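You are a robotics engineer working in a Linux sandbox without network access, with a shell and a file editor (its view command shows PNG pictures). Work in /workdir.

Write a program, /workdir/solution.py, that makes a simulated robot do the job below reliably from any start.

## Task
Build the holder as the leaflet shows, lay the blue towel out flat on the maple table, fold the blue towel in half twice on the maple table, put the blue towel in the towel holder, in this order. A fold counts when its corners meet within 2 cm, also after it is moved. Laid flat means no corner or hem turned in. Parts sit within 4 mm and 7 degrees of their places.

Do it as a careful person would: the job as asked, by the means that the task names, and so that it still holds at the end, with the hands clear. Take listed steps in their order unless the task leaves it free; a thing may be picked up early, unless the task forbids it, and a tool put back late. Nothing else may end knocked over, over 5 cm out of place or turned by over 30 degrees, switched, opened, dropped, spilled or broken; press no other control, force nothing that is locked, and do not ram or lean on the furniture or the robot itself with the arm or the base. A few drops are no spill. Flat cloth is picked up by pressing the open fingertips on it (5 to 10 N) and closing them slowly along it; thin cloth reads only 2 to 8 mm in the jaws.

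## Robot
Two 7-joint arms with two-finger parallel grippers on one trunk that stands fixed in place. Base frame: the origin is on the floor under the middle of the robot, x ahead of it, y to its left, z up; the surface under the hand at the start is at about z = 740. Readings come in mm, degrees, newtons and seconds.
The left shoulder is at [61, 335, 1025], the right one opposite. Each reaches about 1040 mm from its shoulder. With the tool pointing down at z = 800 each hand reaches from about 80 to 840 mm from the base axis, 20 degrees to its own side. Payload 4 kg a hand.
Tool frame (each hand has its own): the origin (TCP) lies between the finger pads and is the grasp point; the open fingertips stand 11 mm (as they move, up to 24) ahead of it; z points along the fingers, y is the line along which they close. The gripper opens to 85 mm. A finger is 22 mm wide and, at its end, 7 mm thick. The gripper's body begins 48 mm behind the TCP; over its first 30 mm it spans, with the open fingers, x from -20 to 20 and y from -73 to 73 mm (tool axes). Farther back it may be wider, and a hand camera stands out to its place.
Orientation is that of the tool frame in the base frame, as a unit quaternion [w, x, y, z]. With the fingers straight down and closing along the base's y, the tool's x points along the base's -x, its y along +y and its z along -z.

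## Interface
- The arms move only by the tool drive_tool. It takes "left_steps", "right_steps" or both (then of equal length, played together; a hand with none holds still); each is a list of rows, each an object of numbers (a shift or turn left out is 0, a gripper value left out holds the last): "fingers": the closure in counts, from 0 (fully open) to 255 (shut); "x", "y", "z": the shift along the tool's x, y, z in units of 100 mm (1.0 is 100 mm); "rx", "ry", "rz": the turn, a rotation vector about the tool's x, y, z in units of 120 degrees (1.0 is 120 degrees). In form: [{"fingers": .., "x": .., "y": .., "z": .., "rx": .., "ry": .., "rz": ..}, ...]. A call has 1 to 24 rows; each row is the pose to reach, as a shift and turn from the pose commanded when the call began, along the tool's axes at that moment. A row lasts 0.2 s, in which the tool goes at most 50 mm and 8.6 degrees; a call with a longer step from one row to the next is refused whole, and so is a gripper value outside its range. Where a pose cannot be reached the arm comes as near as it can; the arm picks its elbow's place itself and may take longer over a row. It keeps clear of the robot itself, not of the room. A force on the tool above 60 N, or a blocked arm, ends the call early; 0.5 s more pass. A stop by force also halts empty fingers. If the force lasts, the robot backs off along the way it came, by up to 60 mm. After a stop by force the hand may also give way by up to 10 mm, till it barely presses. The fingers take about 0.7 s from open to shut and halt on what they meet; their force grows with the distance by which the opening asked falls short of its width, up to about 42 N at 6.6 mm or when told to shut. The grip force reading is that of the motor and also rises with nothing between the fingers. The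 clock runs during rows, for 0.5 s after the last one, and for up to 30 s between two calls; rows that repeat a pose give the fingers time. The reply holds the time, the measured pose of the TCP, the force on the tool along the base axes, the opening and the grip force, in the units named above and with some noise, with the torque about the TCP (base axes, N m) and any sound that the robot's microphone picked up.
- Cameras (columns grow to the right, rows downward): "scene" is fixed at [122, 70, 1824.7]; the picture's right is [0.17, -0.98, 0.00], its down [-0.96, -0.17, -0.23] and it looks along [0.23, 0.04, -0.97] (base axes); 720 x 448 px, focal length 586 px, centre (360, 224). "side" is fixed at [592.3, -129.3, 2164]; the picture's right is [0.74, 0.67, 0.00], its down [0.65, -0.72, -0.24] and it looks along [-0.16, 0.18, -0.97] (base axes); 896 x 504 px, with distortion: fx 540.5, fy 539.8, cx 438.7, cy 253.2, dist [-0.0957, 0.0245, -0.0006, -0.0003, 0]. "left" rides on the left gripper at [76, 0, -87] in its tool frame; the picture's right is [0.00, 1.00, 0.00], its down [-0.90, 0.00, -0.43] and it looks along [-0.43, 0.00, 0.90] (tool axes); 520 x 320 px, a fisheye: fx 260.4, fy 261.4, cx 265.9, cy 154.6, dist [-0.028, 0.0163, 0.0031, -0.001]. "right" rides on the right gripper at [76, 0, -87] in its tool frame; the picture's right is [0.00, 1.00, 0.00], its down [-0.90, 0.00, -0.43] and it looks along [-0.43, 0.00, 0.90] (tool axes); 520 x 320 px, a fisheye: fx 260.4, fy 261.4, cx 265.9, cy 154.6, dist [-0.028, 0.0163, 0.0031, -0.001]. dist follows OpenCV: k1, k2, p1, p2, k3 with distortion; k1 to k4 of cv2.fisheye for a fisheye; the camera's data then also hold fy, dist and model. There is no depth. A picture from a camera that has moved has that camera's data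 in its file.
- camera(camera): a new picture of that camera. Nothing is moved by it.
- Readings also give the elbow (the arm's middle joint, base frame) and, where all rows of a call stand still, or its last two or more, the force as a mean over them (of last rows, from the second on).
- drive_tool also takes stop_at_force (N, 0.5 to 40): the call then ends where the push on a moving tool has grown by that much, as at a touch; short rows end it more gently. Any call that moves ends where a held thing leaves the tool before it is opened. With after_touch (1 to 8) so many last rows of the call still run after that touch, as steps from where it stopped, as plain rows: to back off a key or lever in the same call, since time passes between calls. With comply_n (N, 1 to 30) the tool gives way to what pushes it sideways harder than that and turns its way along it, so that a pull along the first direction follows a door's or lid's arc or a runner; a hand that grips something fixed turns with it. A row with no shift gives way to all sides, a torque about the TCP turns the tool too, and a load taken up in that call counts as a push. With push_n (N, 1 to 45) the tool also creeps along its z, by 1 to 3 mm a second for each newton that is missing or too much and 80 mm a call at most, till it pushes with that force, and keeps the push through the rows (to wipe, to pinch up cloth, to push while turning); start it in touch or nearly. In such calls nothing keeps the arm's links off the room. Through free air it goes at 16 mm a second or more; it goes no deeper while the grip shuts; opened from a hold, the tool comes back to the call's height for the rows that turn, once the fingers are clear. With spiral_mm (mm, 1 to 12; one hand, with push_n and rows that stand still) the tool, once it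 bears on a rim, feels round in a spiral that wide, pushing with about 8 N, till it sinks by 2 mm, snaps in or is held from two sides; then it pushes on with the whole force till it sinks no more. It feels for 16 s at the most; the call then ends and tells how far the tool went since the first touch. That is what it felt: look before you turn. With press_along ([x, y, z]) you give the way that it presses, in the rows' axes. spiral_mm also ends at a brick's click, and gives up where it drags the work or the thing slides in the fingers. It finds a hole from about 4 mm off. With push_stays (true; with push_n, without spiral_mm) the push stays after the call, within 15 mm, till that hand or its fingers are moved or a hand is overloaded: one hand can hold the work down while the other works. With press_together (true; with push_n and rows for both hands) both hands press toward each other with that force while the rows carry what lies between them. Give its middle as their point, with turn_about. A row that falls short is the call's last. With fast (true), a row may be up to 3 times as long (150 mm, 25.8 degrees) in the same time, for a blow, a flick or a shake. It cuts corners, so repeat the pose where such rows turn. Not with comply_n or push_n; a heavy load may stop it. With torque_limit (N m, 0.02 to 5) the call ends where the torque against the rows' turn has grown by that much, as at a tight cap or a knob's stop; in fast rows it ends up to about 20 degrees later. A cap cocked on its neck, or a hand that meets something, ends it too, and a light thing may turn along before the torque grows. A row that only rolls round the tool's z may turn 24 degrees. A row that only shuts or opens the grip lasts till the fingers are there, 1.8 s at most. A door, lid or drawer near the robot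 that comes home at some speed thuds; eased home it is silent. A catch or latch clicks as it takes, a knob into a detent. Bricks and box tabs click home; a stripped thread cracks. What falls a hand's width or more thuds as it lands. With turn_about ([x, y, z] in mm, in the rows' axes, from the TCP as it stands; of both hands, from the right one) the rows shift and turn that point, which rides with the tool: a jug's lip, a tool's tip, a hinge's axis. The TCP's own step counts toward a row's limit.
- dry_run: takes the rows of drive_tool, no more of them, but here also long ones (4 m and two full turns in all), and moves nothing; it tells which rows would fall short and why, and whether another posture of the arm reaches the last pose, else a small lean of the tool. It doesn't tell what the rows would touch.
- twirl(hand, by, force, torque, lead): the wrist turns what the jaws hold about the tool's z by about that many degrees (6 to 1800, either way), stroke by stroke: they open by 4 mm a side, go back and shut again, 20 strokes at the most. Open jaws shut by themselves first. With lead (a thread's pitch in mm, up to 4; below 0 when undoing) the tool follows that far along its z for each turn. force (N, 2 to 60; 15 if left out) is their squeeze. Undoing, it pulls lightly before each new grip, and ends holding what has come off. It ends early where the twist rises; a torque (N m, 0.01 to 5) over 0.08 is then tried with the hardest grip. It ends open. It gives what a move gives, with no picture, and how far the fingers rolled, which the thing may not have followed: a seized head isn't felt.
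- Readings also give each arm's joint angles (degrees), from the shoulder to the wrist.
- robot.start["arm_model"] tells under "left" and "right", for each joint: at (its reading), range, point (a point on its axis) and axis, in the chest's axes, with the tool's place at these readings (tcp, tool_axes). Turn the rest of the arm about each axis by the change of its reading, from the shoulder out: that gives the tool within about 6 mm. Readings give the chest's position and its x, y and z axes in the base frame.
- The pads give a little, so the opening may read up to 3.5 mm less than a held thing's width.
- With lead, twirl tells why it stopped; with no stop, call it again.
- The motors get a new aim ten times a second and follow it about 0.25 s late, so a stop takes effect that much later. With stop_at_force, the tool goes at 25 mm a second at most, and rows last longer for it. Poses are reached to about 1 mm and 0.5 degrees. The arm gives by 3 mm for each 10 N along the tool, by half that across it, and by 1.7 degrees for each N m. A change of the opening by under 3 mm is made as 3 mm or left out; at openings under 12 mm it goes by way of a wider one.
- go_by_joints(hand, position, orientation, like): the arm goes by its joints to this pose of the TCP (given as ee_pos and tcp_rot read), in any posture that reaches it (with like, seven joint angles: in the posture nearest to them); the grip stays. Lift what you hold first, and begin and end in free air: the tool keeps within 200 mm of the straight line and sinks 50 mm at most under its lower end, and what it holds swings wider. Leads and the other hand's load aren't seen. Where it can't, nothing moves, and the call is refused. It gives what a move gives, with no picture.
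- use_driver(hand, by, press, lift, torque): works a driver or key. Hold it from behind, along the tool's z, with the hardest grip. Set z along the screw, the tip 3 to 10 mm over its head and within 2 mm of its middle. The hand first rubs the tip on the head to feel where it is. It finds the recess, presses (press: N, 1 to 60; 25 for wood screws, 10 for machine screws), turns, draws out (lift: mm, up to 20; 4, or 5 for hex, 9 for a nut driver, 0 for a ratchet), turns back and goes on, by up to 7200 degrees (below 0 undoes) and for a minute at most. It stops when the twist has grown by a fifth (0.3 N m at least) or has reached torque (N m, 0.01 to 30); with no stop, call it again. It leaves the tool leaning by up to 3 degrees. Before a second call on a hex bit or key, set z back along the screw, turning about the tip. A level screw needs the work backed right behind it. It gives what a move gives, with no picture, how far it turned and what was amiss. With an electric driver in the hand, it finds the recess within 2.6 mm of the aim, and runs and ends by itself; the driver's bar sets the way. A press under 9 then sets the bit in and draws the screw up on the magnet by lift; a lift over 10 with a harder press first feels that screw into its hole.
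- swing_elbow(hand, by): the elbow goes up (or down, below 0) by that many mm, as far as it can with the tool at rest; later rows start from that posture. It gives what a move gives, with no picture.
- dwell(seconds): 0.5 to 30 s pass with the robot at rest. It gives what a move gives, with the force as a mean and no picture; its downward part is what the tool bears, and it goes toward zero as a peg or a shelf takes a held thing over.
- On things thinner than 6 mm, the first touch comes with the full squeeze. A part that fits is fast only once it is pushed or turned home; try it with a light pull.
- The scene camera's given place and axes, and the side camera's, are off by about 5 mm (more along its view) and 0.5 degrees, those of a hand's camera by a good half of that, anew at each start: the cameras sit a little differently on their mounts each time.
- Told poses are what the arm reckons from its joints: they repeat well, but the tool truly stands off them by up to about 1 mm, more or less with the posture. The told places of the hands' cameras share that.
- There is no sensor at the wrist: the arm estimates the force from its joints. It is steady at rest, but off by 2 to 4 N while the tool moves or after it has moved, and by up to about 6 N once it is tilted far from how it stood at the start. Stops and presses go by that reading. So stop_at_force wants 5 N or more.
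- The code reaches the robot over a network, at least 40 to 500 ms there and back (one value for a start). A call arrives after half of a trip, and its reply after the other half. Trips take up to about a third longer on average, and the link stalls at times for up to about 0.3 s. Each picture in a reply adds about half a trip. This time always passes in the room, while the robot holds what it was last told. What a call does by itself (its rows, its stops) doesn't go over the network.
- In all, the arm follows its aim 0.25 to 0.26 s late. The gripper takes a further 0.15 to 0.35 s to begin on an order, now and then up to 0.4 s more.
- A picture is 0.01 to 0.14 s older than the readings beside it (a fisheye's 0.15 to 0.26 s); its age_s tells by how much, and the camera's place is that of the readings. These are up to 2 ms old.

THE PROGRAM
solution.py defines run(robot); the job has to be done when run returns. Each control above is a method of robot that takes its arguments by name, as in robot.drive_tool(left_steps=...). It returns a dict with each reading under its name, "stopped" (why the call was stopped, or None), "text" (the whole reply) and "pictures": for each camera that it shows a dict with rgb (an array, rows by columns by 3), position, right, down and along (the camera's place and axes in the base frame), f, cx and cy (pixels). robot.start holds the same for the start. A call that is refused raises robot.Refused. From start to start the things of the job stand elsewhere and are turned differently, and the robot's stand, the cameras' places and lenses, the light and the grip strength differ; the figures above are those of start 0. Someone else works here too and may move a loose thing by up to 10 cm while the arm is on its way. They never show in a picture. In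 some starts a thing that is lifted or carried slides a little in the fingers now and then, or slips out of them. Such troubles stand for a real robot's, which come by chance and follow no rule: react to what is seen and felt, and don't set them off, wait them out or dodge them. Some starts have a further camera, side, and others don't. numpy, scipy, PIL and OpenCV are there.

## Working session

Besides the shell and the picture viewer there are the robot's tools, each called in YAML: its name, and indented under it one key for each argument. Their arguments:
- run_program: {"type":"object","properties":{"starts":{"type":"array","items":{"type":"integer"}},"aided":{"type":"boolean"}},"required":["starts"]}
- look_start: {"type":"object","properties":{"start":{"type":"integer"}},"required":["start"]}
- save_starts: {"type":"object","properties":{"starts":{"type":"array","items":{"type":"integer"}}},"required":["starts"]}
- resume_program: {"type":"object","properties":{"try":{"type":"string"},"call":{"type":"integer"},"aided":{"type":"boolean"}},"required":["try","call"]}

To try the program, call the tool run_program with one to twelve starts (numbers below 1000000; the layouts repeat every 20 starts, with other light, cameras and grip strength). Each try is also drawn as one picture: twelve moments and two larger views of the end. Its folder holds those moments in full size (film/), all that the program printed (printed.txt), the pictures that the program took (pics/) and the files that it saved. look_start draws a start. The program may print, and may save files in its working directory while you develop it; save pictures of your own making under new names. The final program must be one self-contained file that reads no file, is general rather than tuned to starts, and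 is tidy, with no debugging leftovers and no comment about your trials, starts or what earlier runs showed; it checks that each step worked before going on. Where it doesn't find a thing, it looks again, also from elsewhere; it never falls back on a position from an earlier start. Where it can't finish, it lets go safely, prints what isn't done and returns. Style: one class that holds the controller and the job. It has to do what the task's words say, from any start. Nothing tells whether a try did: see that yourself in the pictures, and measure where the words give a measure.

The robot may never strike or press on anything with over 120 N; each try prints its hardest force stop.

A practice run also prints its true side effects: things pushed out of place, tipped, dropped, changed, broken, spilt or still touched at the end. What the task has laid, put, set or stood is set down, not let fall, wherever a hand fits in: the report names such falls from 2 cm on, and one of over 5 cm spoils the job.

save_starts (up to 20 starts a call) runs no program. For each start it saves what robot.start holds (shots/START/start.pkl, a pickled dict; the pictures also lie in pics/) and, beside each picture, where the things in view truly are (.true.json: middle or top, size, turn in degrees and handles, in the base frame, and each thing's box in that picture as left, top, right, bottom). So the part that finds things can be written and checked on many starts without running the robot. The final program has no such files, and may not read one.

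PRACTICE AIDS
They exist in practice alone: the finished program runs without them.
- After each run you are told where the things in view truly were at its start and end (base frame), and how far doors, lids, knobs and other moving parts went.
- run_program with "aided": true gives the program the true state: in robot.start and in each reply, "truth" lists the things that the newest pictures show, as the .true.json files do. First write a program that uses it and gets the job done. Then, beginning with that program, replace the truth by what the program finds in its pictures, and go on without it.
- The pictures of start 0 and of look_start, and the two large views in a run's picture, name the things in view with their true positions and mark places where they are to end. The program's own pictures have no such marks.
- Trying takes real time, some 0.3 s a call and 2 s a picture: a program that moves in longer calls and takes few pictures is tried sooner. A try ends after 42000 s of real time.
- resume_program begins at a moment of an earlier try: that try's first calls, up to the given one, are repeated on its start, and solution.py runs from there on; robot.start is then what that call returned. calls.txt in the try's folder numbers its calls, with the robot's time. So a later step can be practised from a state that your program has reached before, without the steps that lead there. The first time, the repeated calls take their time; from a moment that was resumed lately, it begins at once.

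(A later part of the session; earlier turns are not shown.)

```bash
cd /workdir; cat src/c_see.py src/y_dev.py
```

```text
    # ------------------------------------------------------------------ seeing

    def look(self, hand):
        return self.develop(hand, self.robot.camera(camera=hand)['pictures'][hand], self.width(hand))

    def develop(self, hand, picture, width=OPEN):
        """Turn a hand camera's picture into a view with maps of the materials in it."""
        rgb = picture['rgb'].astype(np.float32)
        view = SimpleNamespace(
            hand=hand, told=np.array(picture['position'], float),
            told_axes=np.array([picture['right'], picture['down'], picture['along']], float).T,
            focal=np.array([picture['f'], picture['fy']]), centre=np.array([picture['cx'], picture['cy']]),
            dist=np.array(picture['dist'], float), grey=cv2.GaussianBlur(rgb.mean(2), (0, 0), 0.7))
        self.aim(view)
        x, y = np.meshgrid(*((np.arange(n) - c) / f for n, c, f in zip(rgb.shape[1::-1], view.centre, view.focal)))
        angle = radius = np.hypot(x, y) + 1e-9
        for _ in range(3):
            angle = radius / np.polyval([*view.dist[::-1], 1], angle ** 2)
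        view.rays = np.dstack([x * np.sin(angle) / radius, y * np.sin(angle) / radius, np.cos(angle)])
        if width > OPEN - 5:
            fingers = (y > 0.56) | ((y > 0.12) & (abs(x) > 0.30) & (abs(x) < 0.28 + 1.7 * y))
        else:
            fingers = (abs(x) < 0.1) | ((y > 0.07) & (abs(x) < 0.23)) | (y > 0.27)
        view.free = (~fingers & (radius < 0.97)).astype(np.float32)
        view.free[[0, 1, -2, -1]] = 0
        red, green, blue = np.moveaxis(np.log(cv2.GaussianBlur(rgb, (0, 0), 0.8) + 4), -1, 0)
        warm, cool = red - green, blue - green
        table = (overhead(view, view.free, TABLE) > 0.99) & (abs(GRID[..., 0] - 390) < 170)
        light, peak, *tones = (overhead(view, image, TABLE)[table]
                               for image in (green, cv2.dilate(rgb.max(2), np.ones((3, 3))), warm, cool))
        maple = (light > np.percentile(light, 80) - 0.35) & (peak < 252) & (tones[1] < -0.15)
        if maple.sum() > self.tint[hand][0]:
            self.tint[hand] = maple.sum(), *(np.median(tone[maple]) for tone in tones)
        warm, cool = warm - self.tint[hand][1], cool - self.tint[hand][2]
        redness = warm + 0.45 * cool        # shadows leave this as it is
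        level = np.percentile(view.grey[view.free > 0], 75)
        lit = np.clip((view.grey / level - 0.12) / 0.15, 0, 1)
        view.walnut = np.clip((redness - 0.075) / 0.04, -1, 1) * lit * view.free
        slope = np.hypot(np.hypot(*np.gradient(np.log(view.grey + 0.1 * level))),
                         np.hypot(*np.gradient(np.clip(redness, -0.02, 0.17))) * 5 * lit)
        view.ridge = (slope / np.hypot(cv2.dilate(slope, np.ones((5, 5))), 0.05)) ** 2 * view.free
        view.blueness = cool - warm         # 0 on the table, 0.4 on white and over 1 on the towel's blue
        return view

    def aim(self, view):
        """Place the view's camera by what is known of its mount."""
        shift, turn = self.mount[view.hand][:3], self.mount[view.hand][3:]
        view.place = view.told + view.told_axes @ shift
        view.axes = view.told_axes @ Rotation.from_rotvec(turn, degrees=True).as_matrix()

    def edges(self, view, thing, others, span):
        """The part's visible outline points, their normals, and how many pixels off the edge is found."""
        points, normals = outline(thing, view.place)
        step = normals * np.linalg.norm(points - view.place, axis=1, keepdims=True) / view.focal[0]
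        offsets = np.arange(-span - 1, span + 1.1, 0.5)
        probes = points[:, None] + offsets[:, None] * step[:, None]
        keep = sample(view, view.free, probes).min(1) > 0.99
        for other in others:
            keep &= ~hits(other, view.place, points + 3 * step) & ~hits(other, view.place, points)
        profile = sample(view, view.grey, probes)
        rise = (profile[:, 2:] - profile[:, :-2]) / (profile.mean(1, keepdims=True) + 15)
        peak = np.argmax((rise * np.exp(-(offsets[1:-1] / span) ** 2 / 2))[:, 1:-1], 1) + 1
        before, top, after = (rise[np.arange(len(rise)), peak + k] for k in (-1, 0, 1))
        found = offsets[peak + 1] + 0.25 * np.clip((after - before) / np.maximum(2 * top - before - after, 1e-6), -2, 2)
        return points[keep], normals[keep], found[keep], np.clip(top[keep] / 0.12, 0, 1) ** 2

    def fit(self, thing, views, others=(), calibrate=False, spans=(9, 6, 4, 3, 2.5, 2.5)):
        """Move the part, and if asked the camera's mount, onto the edges seen. Gives the share that fits."""
        hand, share = views[0].hand, 0.0
        spread = np.array([30, 30, 10, 1, 3, 3, 3, 0.3, 0.3, 0.3])      # part, edge blur, camera shift and turn
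        spread[3:] *= 1 if calibrate else 1e-3
        for span in spans:
            rows, found, weights = [], [], []
            for view in views:
                points, normals, offsets, strength = self.edges(view, thing, others, span)
                rays = points - view.place
                gain = normals * view.focal[0] / np.linalg.norm(rays, axis=1, keepdims=True)
                rows.append(np.column_stack([
                    gain[:, :2], np.radians(np.cross(points - thing.middle, gain)[:, 2]), np.ones(len(gain)),
                    -gain @ view.axes, -np.radians(np.cross(rays, gain)) @ view.axes]))
                found.append(offsets)
                weights.append(strength)
            rows, found, weights = np.vstack(rows), np.concatenate(found), np.concatenate(weights)
            if len(found) < 20:
                return 0.0
            prior = np.concatenate([np.zeros(4), -self.mount[hand] * calibrate])
            error = found
            for width in (span, span / 2, span / 4, span / 4):
                weighted = rows.T * weights / (1 + (error / width) ** 2)
                change = np.linalg.solve(weighted @ rows + np.diag(spread ** -2.0),
                                         weighted @ found + prior * spread ** -2.0)
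                error = found - rows @ change
            vars(thing).update(vars(standing(BASE, thing.middle[:2] + change[:2], TABLE, thing.yaw + change[2])))
            if calibrate:
                self.mount[hand] = self.mount[hand] + change[4:]
                for view in views:
                    self.aim(view)
            share = float(np.mean((abs(error) < 1.2) & (weights > 0.1)))
        return share

    def see_slats(self, views):
        """The loose slats that show in the views."""
        grooves = [standing(GROOVE, local(self.base, 0, side * GROOVE_OFFSET), TABLE + BASE[2] - GROOVE[2], self.base.yaw)
                   for side in (-1, 1)]
        table = standing((600, 1110, 0), (420, self.base.middle[1] + 305), TABLE, 0)
        known = [self.slat_place(name) for name in self.seated]
        sizes, found = [SIDE, SIDE, CROSS][len(known):], []
        while sizes:
            for view in views:
                rays = view.rays @ view.axes.T
                ground = view.place[:2] + rays[..., :2] * (TABLE - view.place[2]) / np.minimum(rays[..., 2:], -0.01)
                on_base, *others = (hits(thing, view.place, view.place + rays)
                                    for thing in (self.base, *grooves, *known, *found))
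                new = view.free * inside(table, ground) * ~np.any(others, 0)
                plain = sum(cv2.erode(new * region, np.ones((5, 5))) for region in (on_base, ~on_base))
                maps = np.dstack([np.where(on_base, 0.5, view.walnut) * new, (view.ridge - 0.3) * plain])
                view.unexplained = cv2.GaussianBlur(maps.astype(np.float32), (0, 0), 0.6)
            score, slat = best_slat(sizes, views)
            self.say(slat and f'  see{len(views)} {score:.2f} {slat.size[0]} {slat.middle} {slat.yaw:.0f} up{slat.axes[:, 2] * 10}' or 'none', [])
            if score < 0.3:
                break
            slat.score = score
            found.append(slat)
            sizes.remove(slat.size)
        return found

    def towel_in(self, views, z=TABLE + 2):
        """The towel's outline and top views of what all views agree on at this height; None if it does not show."""
        tones = [np.where(overhead(view, view.free, z) > 0.99, overhead(view, view.blueness, z), np.nan) for view in views]
        low, high = (np.nan_to_num(extreme.reduce(tones)) for extreme in (np.fmin, np.fmax))
        pale = np.clip((low - 0.2) / 0.1, 0, 1)
        near = cv2.dilate((high > 0.8).astype(np.uint8), disc(23))
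        _, labels = cv2.connectedComponents(near * (pale > 0.5))
        areas = np.bincount(labels[high > 0.8], minlength=2)[1:]
        if areas.max() * CELL ** 2 < 5000:
            return None
        cloth = (labels == areas.argmax() + 1) & (low > 0.35 * cv2.dilate(low, disc(5)))
        cloth = cv2.morphologyEx(cloth.astype(np.uint8), cv2.MORPH_CLOSE, disc(9))
        shape = max(cv2.findContours(cloth, cv2.RETR_EXTERNAL, cv2.CHAIN_APPROX_NONE)[0], key=len)
        outline = GRID[shape[:, 0, 1], shape[:, 0, 0]]
        corners, stray = four_sides(outline)
        return SimpleNamespace(
            blue=np.clip((low - 0.55) / 0.3, 0, 1), white=pale * np.clip((1 - high) / 0.3, 0, 1), cloth=cloth,
            other=(pale > 0.5) & (near == 0), outline=outline, corners=corners, stray=stray, middle=GRID[cloth > 0].mean(0),
            sides=np.linalg.norm(corners - np.roll(corners, -1, 0), axis=1))


import pickle, time, sys
np.set_printoptions(precision=1, suppress=True, linewidth=200)
class Spy:
    def __init__(s, robot):
        s.r = robot; s.Refused = robot.Refused; s.start = robot.start; s.n = 0; s.calls = 0; s.truth = robot.start.get('truth'); s.T = time.time(); s.last = None
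        if 'left_ee_pos' not in s.start or 'chest position' not in s.start: s.start = s.dwell(seconds=0.5)
    def camera(s, camera):
        r = s.r.camera(camera=camera); s.n += 1; s.calls += 1; c = dict(r['pictures'][camera])
        if 'truth' in r: c['truth'] = s.truth = r['truth']
        c['reading'] = s.last and {k: v for k, v in s.last.items() if k not in ('pictures', 'text', 'arm_model', 'truth')}
        pickle.dump(c, open(f'p{s.n:03d}_{camera}_{sys._getframe(2).f_code.co_name.replace("_", "")}.pkl', 'wb')); return r
    def __getattr__(s, name):
        def f(**k):
            r = getattr(s.r, name)(**k); s.calls += 1
            if 'left_ee_pos' in r: s.last = r
            with open('log.txt', 'a') as o: o.write(f"#{s.calls} {sys._getframe(1).f_code.co_name} { {a: b for a, b in k.items() if 'steps' not in a} } {r['text']}\n")
            return r
        return f
class Dev(TowelJob):
    def say(s, tag, hs=HANDS):
        r = s.reading
        with open('say.txt', 'a') as o: print(tag, f"#{s.robot.calls} t{r['clock']:.0f}({time.time()-s.robot.T:.0f})", (r['stopped'] or '')[:7], *[f"{h[0]}: {s.tip(h)} F{r[h+'_contact_force']} w{r[h+'_grip_width']}" for h in hs], file=o)
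    inject = 0; rng = None
    def play(s, paths, widths=None, **k):
        h = next(iter(paths))
        if s.inject and h in s.held and s.held[h] > 2 and not k and not widths and len(paths[h]) > 4:
            s.rng = s.rng or np.random.default_rng(int(s.robot.start['left_ee_pos'][0] * 1000 + s.robot.start['pictures']['left']['f'] * 100))
            if s.rng.random() < 0.3:
                s.inject -= 1; i = int(s.rng.integers(2, len(paths[h]))); w = s.held.pop(h) + 6
                TowelJob.play(s, {h: paths[h][:i + 1]}, {h: [0] * (i - 1) + [w + 12] * 2}); s.say('INJECT', [h]); s.held = {}
                raise InterruptedError(s.tip(h)[:2])
        return TowelJob.play(s, paths, widths, **k)
    def true(s, name, cam=None):
        if cam: s.robot.camera(cam)
        return [t for t in s.robot.truth if t['name'] == name]
    def layout(s):
        B = s.true('slat board')[0]['centre']
        L = [(360,461),(397,461),(392,469),(395,462),(367,467),(367,461),(390,461),(380,465),(380,415),(371,460),(369,470),(405,469),(380,468),(364,569),(359,466),(409,411),(384,466),(372,567),(396,462),(385,520)]
        return int(np.argmin(np.linalg.norm(np.array(L) - B[:2], axis=1)))
    def towel_in(s, views, *a):
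        t = TowelJob.towel_in(s, views, *a); T = s.true('blue towel') if s.robot.truth else []
        m = f'SEE p{s.robot.n} ' + (f'stray {t.stray:.0f} sides {t.sides.round()} mid {t.middle.round()}' if t else 'none')
        if T:
            C = np.array(T[0]['own_corners']); d = lambda i, j: round(float(np.linalg.norm(C[i] - C[j])))
            m += f" | open {T[0]['lies_open']} top {T[0]['top_z']:.0f} L {d(0,3)} {d(1,2)} S {d(0,1)} {d(2,3)} D {d(0,2)} {d(1,3)} {(C - [0,0,740]).astype(int).tolist()}".replace(', ', ',')
        s.say(m, []); return t
    def cn(s, tag='', cam='scene'):
        r = s.robot.r.camera(camera=cam); T = [t for t in r['truth'] if t['name'] == 'blue towel']
        if not T: s.say(tag + ' unseen', []); return None
        C = np.array(T[0]['own_corners']); d = lambda i, j: round(float(np.linalg.norm(C[i] - C[j])))
        s.say(f"{tag} open {T[0]['lies_open']} top {T[0]['top_z']:.0f} L {d(0,3)} {d(1,2)} S {d(0,1)} {d(2,3)} D {d(0,2)} {d(1,3)} {(C - [0,0,740]).astype(int).tolist()}".replace(', ', ','), []); return C
    def load(s, mounts):
        s.mount = {h: np.array(m) for h, m in mounts.items()}; s.calibrated = set(HANDS); s.robot.truth = s.robot.r.camera(camera='scene')['truth']
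        B = [t for t in s.true('towel holder') if 'centre' in t][0]; s.base = standing(BASE, B['centre'][:2], TABLE, B['yaw'] + 90)
```

```bash
cd /workdir; cat src/d_build.py
```

```text
    # ------------------------------------------------------------------ building the holder

    def slat_place(self, name):
        """Where a slat belongs on the base as last seen."""
        base, top = self.base, TABLE + BASE[2]
        if name == 'cross':
            return standing(CROSS, local(base, NOTCH_OFFSET), top, base.yaw + 90)
        return standing(SIDE, local(base, 0, GROOVE_OFFSET if name == 'left' else -GROOVE_OFFSET), top - GROOVE[2], base.yaw)

    def see_base(self, views):
        """Find the base in the views, and with it the mount of a camera not yet calibrated. True if it was found."""
        view = views[-1]
        guesses = [(self.base.middle[:2], self.base.yaw)] if self.base else []
        for xy, yaw in chain(guesses, oblongs(overhead(view, view.walnut, TABLE + BASE[2]), BASE, 20, 0.4)):
            known, mount = self.base, self.mount[view.hand]
            self.base = standing(BASE, xy, TABLE, yaw)
            slats = [self.slat_place(name) for name in self.seated]
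            if self.fit(self.base, views, slats, view.hand not in self.calibrated, (9, 9, 9, 6, 6, 4, 3, 2.5, 2.5)) > 0.7:
                return True
            self.base, self.mount[view.hand] = known, mount
            for other in views:
                self.aim(other)
        return False

    def find_base(self, hand, yaw=None):
        """Look for the base where it was, then from higher up along the table."""
        places = [(np.array([380.0, y]), 1180) for y in (-200, -50, -350, 150)]
        self.use(hand)
        for xy, height in ([(self.base.middle[:2], 1060)] if self.base else []) + places:
            for _ in range(2):
                self.travel({hand: self.vantage(hand, xy, height, yaw)}, hold=1)
                if not self.see_base([self.look(hand)]):
                    break
                if height < 1100 and np.linalg.norm(self.base.middle[:2] - xy) < 30:
                    return
                xy, height = self.base.middle[:2], 1060
        raise RuntimeError('the base of the holder was not found')

    def calibrate(self, hand):
        """Learn how the hand's camera sits from views of the base with the hand turned and shifted."""
        for _ in range(3):
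            self.find_base(hand)
            views = []
            for yaw, across in ((-260, 0), (-180, 80), (-180, -80), (-100, 0)):
                aim = self.vantage(hand, local(self.base, 0, across), 1035, self.base.yaw + yaw)
                if self.reaches(hand, aim):
                    self.travel({hand: aim}, hold=1)
                    views.append(self.look(hand))
            if self.see_base(views):
                self.calibrated.add(hand)
                return
        raise RuntimeError('a camera could not be calibrated')

    def inspect(self, slat):
        """Three views across a slat, from the hand that is nearer to it."""
        hand, xy = 'left' if slat.middle[1] > 0 else 'right', slat.middle[:2]
        self.use(hand)
        yaw = wrap(slat.yaw - 90, self.easy_yaw(hand, xy), 180)
        views = []
        for slant in (-21, 0, 21):
            self.travel({hand: self.vantage(hand, xy, 1030, yaw, slant, 14)}, widths={hand: OPEN}, hold=1)
            views.append(self.look(hand))
        return views

    def find_slat(self, size, near):
        """Look for a slat of this size near a place, then all along the table. Gives it and the others seen."""
        for spot in (near, *(np.array([380.0, y]) for y in (500, 300, 100, -100, -300))):
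            hand = 'left' if spot[1] > 0 else 'right'
            self.use(hand)
            self.travel({hand: self.vantage(hand, spot, 1150, -180)}, widths={hand: OPEN}, hold=1)
            slats = self.see_slats([self.look(hand)]) or [standing(size, spot, TABLE, 0)]
            guess = min(slats, key=lambda slat: np.linalg.norm(slat.middle[:2] - spot))
            for _ in range(3):
                slats = self.see_slats(self.inspect(guess))
                slat = min((slat for slat in slats if slat.size == size), default=None,
                           key=lambda slat: np.linalg.norm(slat.middle[:2] - near) - 400 * slat.score)
                if slat is None:
                    break
                if np.linalg.norm((slat.middle - guess.middle)[:2]) < 45 and abs(wrap(slat.yaw - guess.yaw, 0, 180)) < 20:
                    return slat, [other for other in slats if other is not slat]
                guess = slat
        raise RuntimeError('a slat was not found')

    def stand(self, size):
        """Where on the base the left hand leaves a slat for the right one."""
        return standing(size, local(self.base, 0, 50), TABLE + BASE[2], self.base.yaw)

    def plan(self, hand, slat, name, along=0.0):
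        """The most upright grip on the slat's faces with which the hand brings it to its seat, else to the stand."""
        goals = [(name, False)] + [(name, True)] * (name == 'cross') if (hand, name) != ('left', 'right') else []
        for goals in (goals, [('stand', False)] * (hand == 'left')):
            for pitch, yaw, (goal, turned) in product(sorted(range(-36, 29, 2), key=abs), (-180, 0), goals):
                plan = SimpleNamespace(grip=pose([along, 0, slat.size[2] / 2 - BITE], yaw, pitch), size=slat.size,
                                       goal=goal, turned=turned)
                tilts = (-6, 6) if goal in HANDS else (0,)
                aims = [self.holding(hand, thing, plan.grip) + pose([0, 0, up], 0, tilt)
                        for thing, some in ((slat, (0,)), (self.target(plan), tilts))
                        for up, tilt in product((-5, max(0, CARRY - foot(thing))), some)]
                if all(self.reaches(hand, aim, 5) and abs(self.posture(hand, aim)[0] - 180 - aim[3]) < 162 for aim in aims):
                    return plan
        return None

    def target(self, plan):
        seat = self.stand(plan.size) if plan.goal == 'stand' else self.slat_place(plan.goal)
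        return standing(seat.size, seat.middle[:2], foot(seat), seat.yaw + 180 * plan.turned)

    def grasp(self, hand, thing, grip, width, depth):
        """Move in along the fingers and close on a slat that is this wide. True if the hand has it."""
        aim = self.holding(hand, thing, grip)
        back = pose(-frame(*aim[3:])[:, 2], 0)
        self.travel({hand: aim + (depth + 14) * back}, widths={hand: min(width + 14, OPEN)})
        if not self.go({hand: aim}, step=8, stop_at_force=10):
            self.go({hand: self.at[hand] + 3 * back})
        if np.linalg.norm(self.at[hand][:3] - aim[:3]) < 8:
            self.grip([hand], 0)
            if abs(self.width(hand) - width) < 4.5:
                self.held[hand] = width - 6
                return True
        self.let_go(hand, width)
        return False

    def let_go(self, hand, width=SIDE[1]):
        self.grip([hand], min(width + 14, OPEN))
        self.shift([hand], -(BITE + 25) * self.axes(hand)[:, 2], step=25)

    def lift(self, hand, thing):
        """Raise a grasped slat to where it clears the others and the towel."""
        self.shift([hand], [0, 0, CARRY - foot(thing)], step=14, ease=True)

    def crowding(self, slat, others):
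        """The direction in which a lying slat has to move for the fingers to fit beside it, if any."""
        across = heading(slat.yaw + 90)
        for side, other in product((1, -1), others):
            beside = slat.middle[:2] + side * np.outer(np.arange(0, slat.size[2] / 2 + 42, 4), across)
            if other.axes[2, 2] > 0.7 and inside(other, beside, 6).any():
                return -side * across
        return None

    def nudge(self, hand, slat, toward):
        """Press on the slat, on its upper edge if it stands steeply, and drag it."""
        steep = abs(slat.axes[2, 2]) > 0.6
        spot = slat.middle + slat.axes @ (np.sign(slat.axes[2]) * slat.size / 2 * [0, 1, steep])
        aim = pose(spot + [*(4 * toward * steep), 0], wrap(slat.yaw, self.easy_yaw(hand, spot), 180))
        self.travel({hand: aim + pose([0, 0, 20], 0)}, widths={hand: 0})
        self.go({hand: aim - pose([0, 0, 10], 0)}, step=4, stop_at_force=6)
        self.shift([hand], [*(toward * (70 if steep else 45)), 0], step=3, push_n=8 if steep else 12)
        self.shift([hand], [0, 0, 40])

    def turn_upright(self, giver, taker, slat, name, end):
        """Pick a lying slat up by its edges and pass it to the other hand. Gives that hand's plan."""
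        side, face = 1 if taker == 'left' else -1, np.sign(slat.axes[2, 1])
        meeting = standing(slat.size, (410, self.base.middle[1] + 215), CARRY,
                           20 * side + 90 * (1 + face * side), 0, 45 * face)
        depth = 4 + drawn_back(slat.size[2])
        for along, pitch, yaw in product((32 * end, -32 * end), sorted(range(-20, 21, 4), key=abs), (-180, 0)):
            edges = pose([along, -face * depth, 0], yaw, pitch, -90 * face * np.cos(np.radians(yaw)))
            plan = self.plan(taker, meeting, name, -along)
            if plan and all(self.reaches(giver, self.holding(giver, thing, edges), -35) for thing in (slat, meeting)):
                break
        else:
            return None
        if not self.grasp(giver, slat, edges, slat.size[2], depth):
            return None
        self.lift(giver, slat)
        self.go({giver: self.holding(giver, meeting, edges)}, step=30, ease=True)
        taken = self.grasp(taker, meeting, plan.grip, SIDE[1], BITE + 25)
        if not taken:
            self.go({giver: self.holding(giver, standing(slat.size, meeting.middle[:2], TABLE - 2, meeting.yaw, 0, 90 * face), edges)},
                    step=8, stop_at_force=9)
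        self.let_go(giver, slat.size[2])
        self.use(taker)
        return plan if taken else None

    def approach(self, hand, plan):
        """Carry the held slat to the base, and see where the base is now."""
        over = standing(plan.size, local(self.base, 45, 135), CARRY, self.target(plan).yaw)
        self.go({hand: self.holding(hand, over, plan.grip)}, step=35, ease=True, hold=1)
        if not self.see_base([self.look(hand)]):
            self.find_base(hand, self.at[hand][3])
        self.say(f'base {self.base.middle[:2]} {self.base.yaw:.2f}', [hand])

    def seat_slat(self, hand, plan):
        """Lower the held slat into its place by feel. True if it is there."""
        seat = self.target(plan)
        depth = rim = {'cross': 48.0, 'stand': 0.0}.get(plan.goal, GROOVE[2])

        def aim(along, across, height, tilt=0.0):
            xy = local(seat, along + seat.size[2] / 2 * np.sin(np.radians(tilt)), across)
            return self.holding(hand, standing(seat.size, xy, foot(seat) + rim + height, seat.yaw, tilt), plan.grip)

        def lower(along, across=0.0, end=-depth - 3):
            """Come down at this offset till the slat bears, and tell how far under the rim that is."""
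            self.go({hand: aim(along, across, end)}, step=4, stop_at_force=9)
            return aim(0, 0, 0)[2] - self.tip(hand)[2]

        def hop(sunk, along):
            self.play({hand: [self.at[hand] + pose([0, 0, 2], 0), aim(along, 0, 2 - sunk)]})
            return lower(along)

        if plan.goal == 'stand':
            self.go({hand: aim(0, 0, 30)}, step=30, ease=True)
            lower(0, 0, -12)
            return True
        aside = 17 * np.sign((self.base.middle - seat.middle)[:2] @ heading(seat.yaw + 90))
        self.go({hand: aim(7, aside, 30)}, step=30, ease=True)
        for lead, wide in ((1, 3.5), (-1, 5.0), (1, 7.0), (-1, 9.0)):
            # Setting the slat down beside its seat levels it in the fingers and gives the rim's height.
            rim -= lower(7 * lead, aside, -14)
            self.say(f'rim {rim:.1f}', [hand])
            self.shift([hand], [0, 0, 4])
            sweep = np.interp(np.arange(15), [0, 7, 12, 14], [-wide, wide, -wide, 0])
            if plan.goal == 'cross':
                self.play({hand: [aim(7 * lead, -wide, 3), *(aim(7 * lead, across, -3.5) for across in sweep)]})
                sunk = lower(7 * lead)
                self.say(f'swept {sunk:.1f}', [hand])
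                offsets = SEARCH if sunk > 16 else ()
            else:
                back, tilt = -lead * 3 * wide, lead * 6
                self.play({hand: [aim(back, -wide, 3, tilt), *(aim(back, across, -3.5, tilt) for across in sweep),
                                  aim(back, 0, -8, tilt), aim(back / 2, 0, -8, tilt), aim(0, 0, -8, tilt),
                                  aim(lead, 0, -8, tilt / 2)]})
                sunk = lower(lead)
                self.say(f'swept {sunk:.1f}', [hand])
                offsets = lead * np.arange(3.5, 14, 2.5) if sunk > 3 else ()
            for along in offsets:
                if sunk < depth - 2.5:
                    sunk = hop(sunk, along)
                    self.say(f'hop {along} {sunk:.1f}', [hand])
            if sunk >= depth - 2.5:
                return True
            self.shift([hand], [0, 0, sunk + 12], step=10)
            self.go({hand: aim(-7 * lead, aside, 10)})
        lower(0, aside, -14)
        return False

    def pick_slat(self, name, slat, others, misses):
        """Take the slat as it stands or lies, or else move it to lie better. Gives the hand that has it and its plan."""
        hand, other = ('left', 'right') if slat.middle[1] > 120 else ('right', 'left')
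        on_base = inside(self.base, slat.middle[:2])
        away = self.crowding(slat, others + [self.slat_place(seated) for seated in self.seated])
        self.use(hand)
        if slat.axes[2, 2] > 0.96 and misses % 3 < 2:
            plan = self.plan(hand, slat, name)
            if not plan or not self.grasp(hand, slat, plan.grip, SIDE[1], BITE):
                return hand, None
            if on_base and slat.size == SIDE:
                self.shift([hand], [0, 0, TABLE + BASE[2] + 30 - foot(slat)], step=14, ease=True)
            else:
                self.lift(hand, slat)
                self.approach(hand, plan)
            return hand, plan
        if abs(slat.axes[2, 2]) < 0.6 and away is None and misses % 3 < 2:
            plan = self.turn_upright(hand, other, slat, name, (-1) ** misses)
            if plan:
                self.approach(other, plan)
            return other, plan
        rising = slat.axes[:2, 2] * np.sign(slat.axes[2, 2])
        if away is None and 0.1 < abs(slat.axes[2, 2]) < 0.98:
            away = -unit(rising)
        elif away is None:
            away = heading(wrap(slat.yaw, 0, 180) - 90 * np.sign(slat.middle[1] - self.base.middle[1] - 200))
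        self.nudge(hand, slat, away)
        return hand, None

    def install(self, name):
        """Bring a slat to its seat, wherever it stands or has fallen."""
        size, near, misses, passed = self.slat_place(name).size, np.array([380.0, 540.0]), 0, False
        for _ in range(16):
            if passed or inside(self.base, near, 40):
                self.find_base('right')
            slat, others = (self.stand(size), []) if passed else self.find_slat(size, near)
            misses = misses + 1 if np.linalg.norm(slat.middle[:2] - near) < 6 and not passed else 0
            near, passed = slat.middle[:2], False
            try:
                hand, plan = self.pick_slat(name, slat, others, misses)
                if plan:
                    there = self.seat_slat(hand, plan)
                    near, misses, passed = self.tip(hand)[:2], -1, plan.goal == 'stand'
                    self.let_go(hand)
                    if there and not passed:
                        return self.seated.append(name)
            except InterruptedError as slip:
                near, misses = slip.args[0], -1
                self.say('SLIPPED')
                self.set_down()
        raise RuntimeError('a slat did not go into its place')

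    def build_holder(self):
        for hand in ('right', 'left'):
            self.calibrate(hand)
        for name in ('right', 'left', 'cross'):
            self.install(name)
```

```bash
cd /workdir; cat e58.py; grep -n "class Batch" -A75 lab.py; cat nb.py; cat mock.py
```

```text
def scrape(J, t, bite, thick, push, most, pitches, insets=(25, 22)):
    right, left = sorted(sorted(t.corners, key=lambda c: c[0])[:2], key=lambda c: c[1])
    line, middle = unit(left - right), (left + right) / 2
    outward = heading(bearing(line) + 90); W = bite + 8
    def at(pin, pitch, w):
        roll = -min(most, np.degrees(np.arcsin(min(1, thick / (w + 7)))))
        axes = frame(bearing(line) - 360, pitch, roll); o = axes[:, 1] * np.sign(axes[:2, 1] @ outward)
        return pose(pin + o * w / 2 + drawn_back(w) * axes[:, 2], bearing(line) - 360, pitch, roll)
    pins, ends, P = {}, {}, dict(zip(HANDS, pitches))
    for (hand, side), inset in zip(HANDS.items(), insets):
        offset, z = side * (np.linalg.norm(left - right) / 2 - inset), TABLE + 11 * abs(np.sin(np.radians(P[hand])))
        pins[hand] = np.array([*(middle + offset * line - bite * outward), z])
        ends[hand] = pose([365 + bite / 2 - 20, middle[1] + offset, z], -270, P[hand])
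    aims = {h: at(pins[h], P[h], W) for h in HANDS}
    J.travel({h: a + pose([0, 0, 45], 0) for h, a in aims.items()}, widths=dict.fromkeys(HANDS, W))
    J.go(aims, step=8, stop_at_force=9); J.press(HANDS, push); J.say('touch'); J.cn('touch')
    rows = int(W / 4); ws = np.interp(np.arange(1, rows + 4), [0, rows], [W, 0])
    ok = J.play({h: [at(pins[h] + (J.at[h] - aims[h])[:3], P[h], w) for w in ws] for h in HANDS}, dict.fromkeys(HANDS, ws), push_n=push)
    if not ok: J.grip(HANDS, 0)
    J.say(f'closed {ok}'); J.cn('closed')
    J.shift(HANDS, [0, 0, 4], hold=2); J.shift(HANDS, [0, 0, 36], step=10)
    drop = PACKET[1] - bite + 15
    J.go({h: pose(J.at[h][:3] + [0, 0, drop], *J.at[h][3:5]) for h in HANDS}, step=20); J.cn('hung')
    J.crease_down(ends, np.array([-1, 0]), drop, 45, 30)
def run(robot):
    J = Batch(Spy(robot)); k = J.layout() % 12; J.snaps = {'3': ('closed', 'hung', 'low'), '4': ('closed', 'hung', 'low')}
    V = dict(bite=(36, 50, 64)[k % 3], thick=(4.5, 7)[k // 3 % 2], push=(7, 12)[k // 6], most=15, pitches=((0, 18), (-3, 8))[k % 2])
    F = dict(w=(56, 60)[k % 2], ease=(7, 4)[k // 2 % 2])
    open('V.txt', 'w').write(repr((V, F)))
    try:
        t = J.seen('flat', J.flatten())
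        J.stage = '1'
        J.fold(t, np.array([0, -1]), np.array([400, J.lane[0] + 95]), (PINCH, PINCH), 6, (13.5, 13.5), 0, 0)
        t = J.seen('half', J.see_towel())
        J.stage = '2'; J.GAP = 14; J.EASE = F['ease']
        J.fold(t, np.array([-1, 0]), np.array([365, t.middle[1]]), (F['w'],) * 2, 3, (18, 15), 5, 40)
        t = J.seen('packet', J.see_towel())
        for J.stage in '34':
            if not measures(t, PACKET, 25): break
            scrape(J, t, **V)
            t = J.seen('again', J.see_towel())
    except (RuntimeError, InterruptedError, robot.Refused) as e: print('FAILED', repr(e))
    finally:
        if J.ims: J.sheet(12)
    if k == 0: raise SystemError
184:class Batch(Lab):
185-    def note(s, tag, extra=''):
186-        T = [t for t in s.robot.r.camera(camera='scene')['truth'] if t['name'] == 'blue towel']
187-        with open('note.txt', 'a') as o: print(repr((tag, s.robot.calls, T[0]['own_corners'] if T else None, [s.width(h) for h in HANDS], T[0]['top_z'] if T else 0, extra)), file=o)
188-    stage = ''
189-    def cn(s, tag):
190-        if s.stage: s.note(s.stage + tag)
191-        if s.stage in s.snaps and tag in s.snaps[s.stage]: [s.snap(h, f'  {s.stage}{tag} {s.width(h)}', (130, 390, 100, 290)) for h in HANDS]
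192-    snaps = {}; assemble = False
193-    def install(s, name):
194-        Lab.install(s, name)
195-    def find_slat(s, *a):
196-        if s.robot.calls > 230: raise RuntimeError('slow assembly')
197-        return Lab.find_slat(s, *a)
198-    def flatten(s):
199-        if s.assemble: s.build_holder(); s.say('BUILT', [])
200-        else: [s.calibrate(hand) for hand in ('right', 'left')]
201-        open('mount.txt', 'w').write(repr({h: m.tolist() for h, m in s.mount.items()}))
202-        for attempt in range(5):
203-            t = s.see_towel()
204-            if measures(t, TOWEL, 11): return t
205-            try: s.open_out(t, attempt)
206-            except InterruptedError: s.set_down()
207-        raise RuntimeError('not flat')
208-    def seen(s, tag, t):
209-        s.note(tag, (round(t.stray), t.sides.round().tolist())); return t
import sys,glob,numpy as np
run=int(sys.argv[1]); tags=sys.argv[2:]
for d in sorted(glob.glob(f'runs/{run:03d}_start*')):
    try: N=[eval(l) for l in open(d+'/note.txt')]
    except FileNotFoundError: print(d[-3:],'no notes'); continue
    print(d[-3:],open(d+'/V.txt').read().replace("'",'').replace(' ',''))
    for tag,calls,c,w,top,ex in N:
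        if c is None or (tags and tag not in tags): continue
        c=np.array(c); M=max(np.linalg.norm(a-b) for a in c for b in c); f=lambda v:str(np.round(v).astype(int).tolist()).replace(' ','')
        if tag in('flat',): print(f'   {tag} D {np.linalg.norm(c[0]-c[2])-np.linalg.norm(c[1]-c[3]):.0f}',ex)
        elif tag[0]=='1' or tag in('half','2tent','2closed'): print(f'   {tag} #{calls} c0{f(c[0])} 3-0{f(c[3]-c[0])} 2-1{f(c[2]-c[1])} 1-0{f(c[1]-c[0])} w{w}',ex)
        else: print(f'   {tag} #{calls} c0{f(c[0])} c3{f(c[3]-c[0])} c2{f(c[2]-c[0])} c1{f(c[1]-c[0])} M{M:.0f} w{w} top{top-740:.0f}',ex)
"""Kinematic stand-in for smoke tests: python mock.py layout [layout...]"""
import sys,os,pickle,json,glob,numpy as np,cv2,importlib.util,io,contextlib,traceback
from scipy.spatial.transform import Rotation as Ro
sp=importlib.util.spec_from_file_location('sol','/workdir/solution.py'); S=importlib.util.module_from_spec(sp); sp.loader.exec_module(S)
class Mock:
    class Refused(Exception): pass
    def __init__(s,n):
        st=pickle.load(open(f'/workdir/shots/{n}/start.pkl','rb')); T={}
        for f in glob.glob(f'/workdir/shots/{n}/**/*.true.json',recursive=True):
            j=json.load(open(f))
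            for t in (j if isinstance(j,list) else j['things']):
                if 'centre' in t: T[(t['name'],tuple(t['centre']))]=t
        s.T=list(T.values()); s.P={}
        for i,t in enumerate(s.T):
            sz={'towel holder':S.BASE,'side slat':S.SIDE,'cross slat':S.CROSS,'slat board':(290,140,12)}.get(t['name'])
            if sz: s.P[i]=S.standing(sz,t['centre'][:2],752 if sz[1]==10 else 740,t['yaw']+90)
            if t['name']=='towel holder': s.base=s.P[i]
        s.towel=S.standing((392,275,2),(390,[t for t in s.T if t['name']=='blue towel'][0]['centre'][1]),740,88)
        s.H={h:dict(p=np.array(st[h+'_ee_pos']),R=np.diag([-1.,1,-1]),w=85.,yaw=0.,held=None) for h in S.HANDS}
        for h in S.HANDS: s.H[h]['R']=S.frame(-180); s.H[h]['yaw']=-180.
        s.t=0; s.calls=0; s.pics=0; s.start=s.read(); s.start['truth']=s.truth()
    def truth(s):
        for i,p in s.P.items(): s.T[i]=dict(s.T[i],centre=p.middle.round().tolist(),yaw=p.yaw-90,tilt=0)
        return [dict(t,own_corners=t.get('own_corners',[[0,0,0]]*4)) for t in s.T]
    def read(s,stopped=None):
        r={'stopped':stopped,'text':'','clock':s.t,'chest position':[0,0,1025]}
        for h,H in s.H.items():
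            sh=np.array([61,335 if h=='left' else -335,1025]); w=H['p']-309*H['R'][:,2]; q=S.bearing(w-sh)-180-H['yaw']
            far=np.linalg.norm(w-sh); lean=np.degrees(np.arccos((w-sh)[2]/far)-np.arccos(np.clip((421**2+far**2-314**2)/(842*far),-1,1)))
            if s.calls>3 and lean<3: print('   MOCK lean',h,round(lean),H['p'].round(),s.calls)
            if s.calls>3 and (abs(q)>178 or not 262<np.linalg.norm(w-sh)<712): print('   MOCK reach',h,round(q),round(np.linalg.norm(w-sh)),H['p'].round())
            r.update({h+'_ee_pos':H['p'].tolist(),h+'_tcp_rot':np.roll(Ro.from_matrix(H['R']).as_quat(),1).tolist(),h+'_grip_width':H['w'],h+'_contact_force':[0,0,0],h+'_elbow':sh.tolist(),h+'_joint angles':[0,20,0,0,0,0]+[q if h=='left' else -q]})
        return r
    def dwell(s,seconds): s.t+=seconds; return s.read()
    def drive_tool(s,stop_at_force=None,push_n=None,**k):
        stopped=None; s.calls+=1
        for h,H in s.H.items():
            rows=k.get(h+'_steps')
            if not rows: continue
            assert 1<=len(rows)<=24; p0,R0=H['p'].copy(),H['R'].copy()
            for r in rows:
                p=p0+R0@np.array([r['x'],r['y'],r['z']])*100; R=R0@Ro.from_rotvec(np.array([r['rx'],r['ry'],r['rz']])*120,degrees=True).as_matrix()
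                if np.linalg.norm(p-H['p'])>50.01*(3 if k.get('fast') else 1) or S.angle_between(R,H['R'])>8.61*(3 if k.get('fast') else 1): raise s.Refused(f'step {np.linalg.norm(p-H["p"])} {S.angle_between(R,H["R"])}')
                H['p'],H['R']=p,R; H['yaw']=S.wrap(Ro.from_matrix(R*[-1,1,-1]).as_euler('ZXY',degrees=True)[0],H['yaw']); tip=p+24*R[:,2]
                if 'fingers' in r:
                    H['w']=85*(1-r['fingers']/255)
                    if H['w']>11: H['held']=None
                    elif H['held'] is None:
                        for P in s.P.values():
                            if P.size[1]==10 and np.linalg.norm((P.middle-tip)[:2])<8 and tip[2]<815: H['held']=(P,tip[2]-P.middle[2]); H['rel']=R.T@P.axes
                    H['w']=10. if H['held'] else max(H['w'],2.5 if s.towel.size[0]>200 else 6)
                if H['held']:
                    P,dz=H['held']; P.middle=tip-[0,0,dz]; P.axes=R@H['rel']; P.yaw=S.bearing(P.axes[:,0]); d=(P.middle-s.base.middle)@s.base.axes
                    if stop_at_force:
                        floor=(747 if np.hypot(d[0],abs(d[1])-98)<2 else 753 if abs(abs(d[1])-98)<2 else 759) if P.size==S.SIDE else (759 if np.hypot(d[0]-110,d[1])<2 else 783 if abs(d[0]-110)<2 else 807)
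                        e=floor-(P.middle[2]-P.size[2]/2)
                        if e>0: H['p'][2]+=e; P.middle[2]+=e; stopped='force'; break
            if h=='right' and abs(H['w']-24)<0.1 and H['p'][2]<805 and 'fingers' in rows[0] and s.H['left']['p'][2]<805 and abs(s.H['left']['w']-24)<0.1:
                m=(s.H['left']['p']+H['p'])[:2]/2; L=s.towel.size[0]
                s.towel=S.standing((275,195,2),m+[0,75],740,0) if L>300 else S.standing((195,135,2),m+[45,0],740,90) if L>250 else S.standing((195,135,2),S.local(s.base,-25),760,s.base.yaw)
            if push_n: H['p'][2]+=20*S.inside(s.base,H['p'][:2])+742-(H['p']+24*H['R'][:,2])[2]
        s.t+=0.2*max(len(k.get(h+'_steps',[])) for h in S.HANDS)+0.7
        return s.read(stopped)
    def camera(s,camera):
        s.pics+=1
        if camera not in s.H: return {'pictures':{camera:{}},'truth':s.truth()}
        H=s.H[camera]; R=H['R']; A=R@np.array([[0,1,0],[-0.9015,0,-0.4328],[-0.4328,0,0.9015]]).T; o=H['p']+R@[76,0,-87]
        x,y=np.meshgrid((np.arange(520)-260)/260,(np.arange(320)-160)/260); a=np.hypot(x,y)+1e-9; D=np.dstack([x/a*np.sin(a),y/a*np.sin(a),np.cos(a)])@A.T
        at=lambda z:o+D*((z-o[2])/np.minimum(D[...,2],-1e-3))[...,None]
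        im=np.zeros((320,520,3))+[215,180,120]; G=at(742); m=S.inside(s.towel,G[...,:2]); im[m]=[60,110,170]
        im[m&(((G[...,:2]-s.towel.middle[:2])@S.heading(s.towel.yaw+90)+120)%39.5<13)]=[215,210,195]
        for P in sorted(s.P.values(),key=lambda P:(P.size[1]==10,-np.linalg.norm(P.middle-o))):
            im[S.hits(P,o,o+D)]=[225,220,205] if P.size[1]==140 else [80,50,32]; G=at(P.middle[2]+P.size[2]/2)[...,:2]
            if P.size[1]!=140: im[S.inside(P,G)]=[150,105,75]
            if P.size==S.SIDE: im[S.inside(S.standing((12,10,1),S.local(P,110),0,P.yaw),G)]=[40,25,15]
            if P.size==S.BASE:
                for sg in (1,-1): im[S.inside(S.standing(S.GROOVE,S.local(P,0,sg*98),0,P.yaw),G)]=[40,22,15]
        if s.towel.middle[2]>755: im[S.inside(s.towel,at(765)[...,:2])]=[60,110,170]
        return {'truth':s.truth(),'pictures':{camera:dict(rgb=im.astype(np.uint8),position=o,right=A[:,0],down=A[:,1],along=A[:,2],f=260,fy=260,cx=260,cy=160,dist=[0,0,0,0])}}
os.makedirs('/tmp/mock',exist_ok=True); os.chdir('/tmp/mock')
for n in sys.argv[1:]:
    m=Mock(int(n)); out=io.StringIO()
    try:
        with contextlib.redirect_stdout(out): S.run(m)
    except Exception: out.write('CRASH '+traceback.format_exc()[-900:])
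    L=out.getvalue().split('\n'); bad=[i for i,l in enumerate(L) if 'CRASH' in l]
    print(n,'t',round(m.t),'calls',m.calls,'pics',m.pics,*(L if os.environ.get('V') else [l for l in L if 'MOCK' in l or 'FAIL' in l or 'ot done' in l][:8]+(L[bad[0]:] if bad else [])),sep='\n' if bad or os.environ.get('V') else ' ')
```

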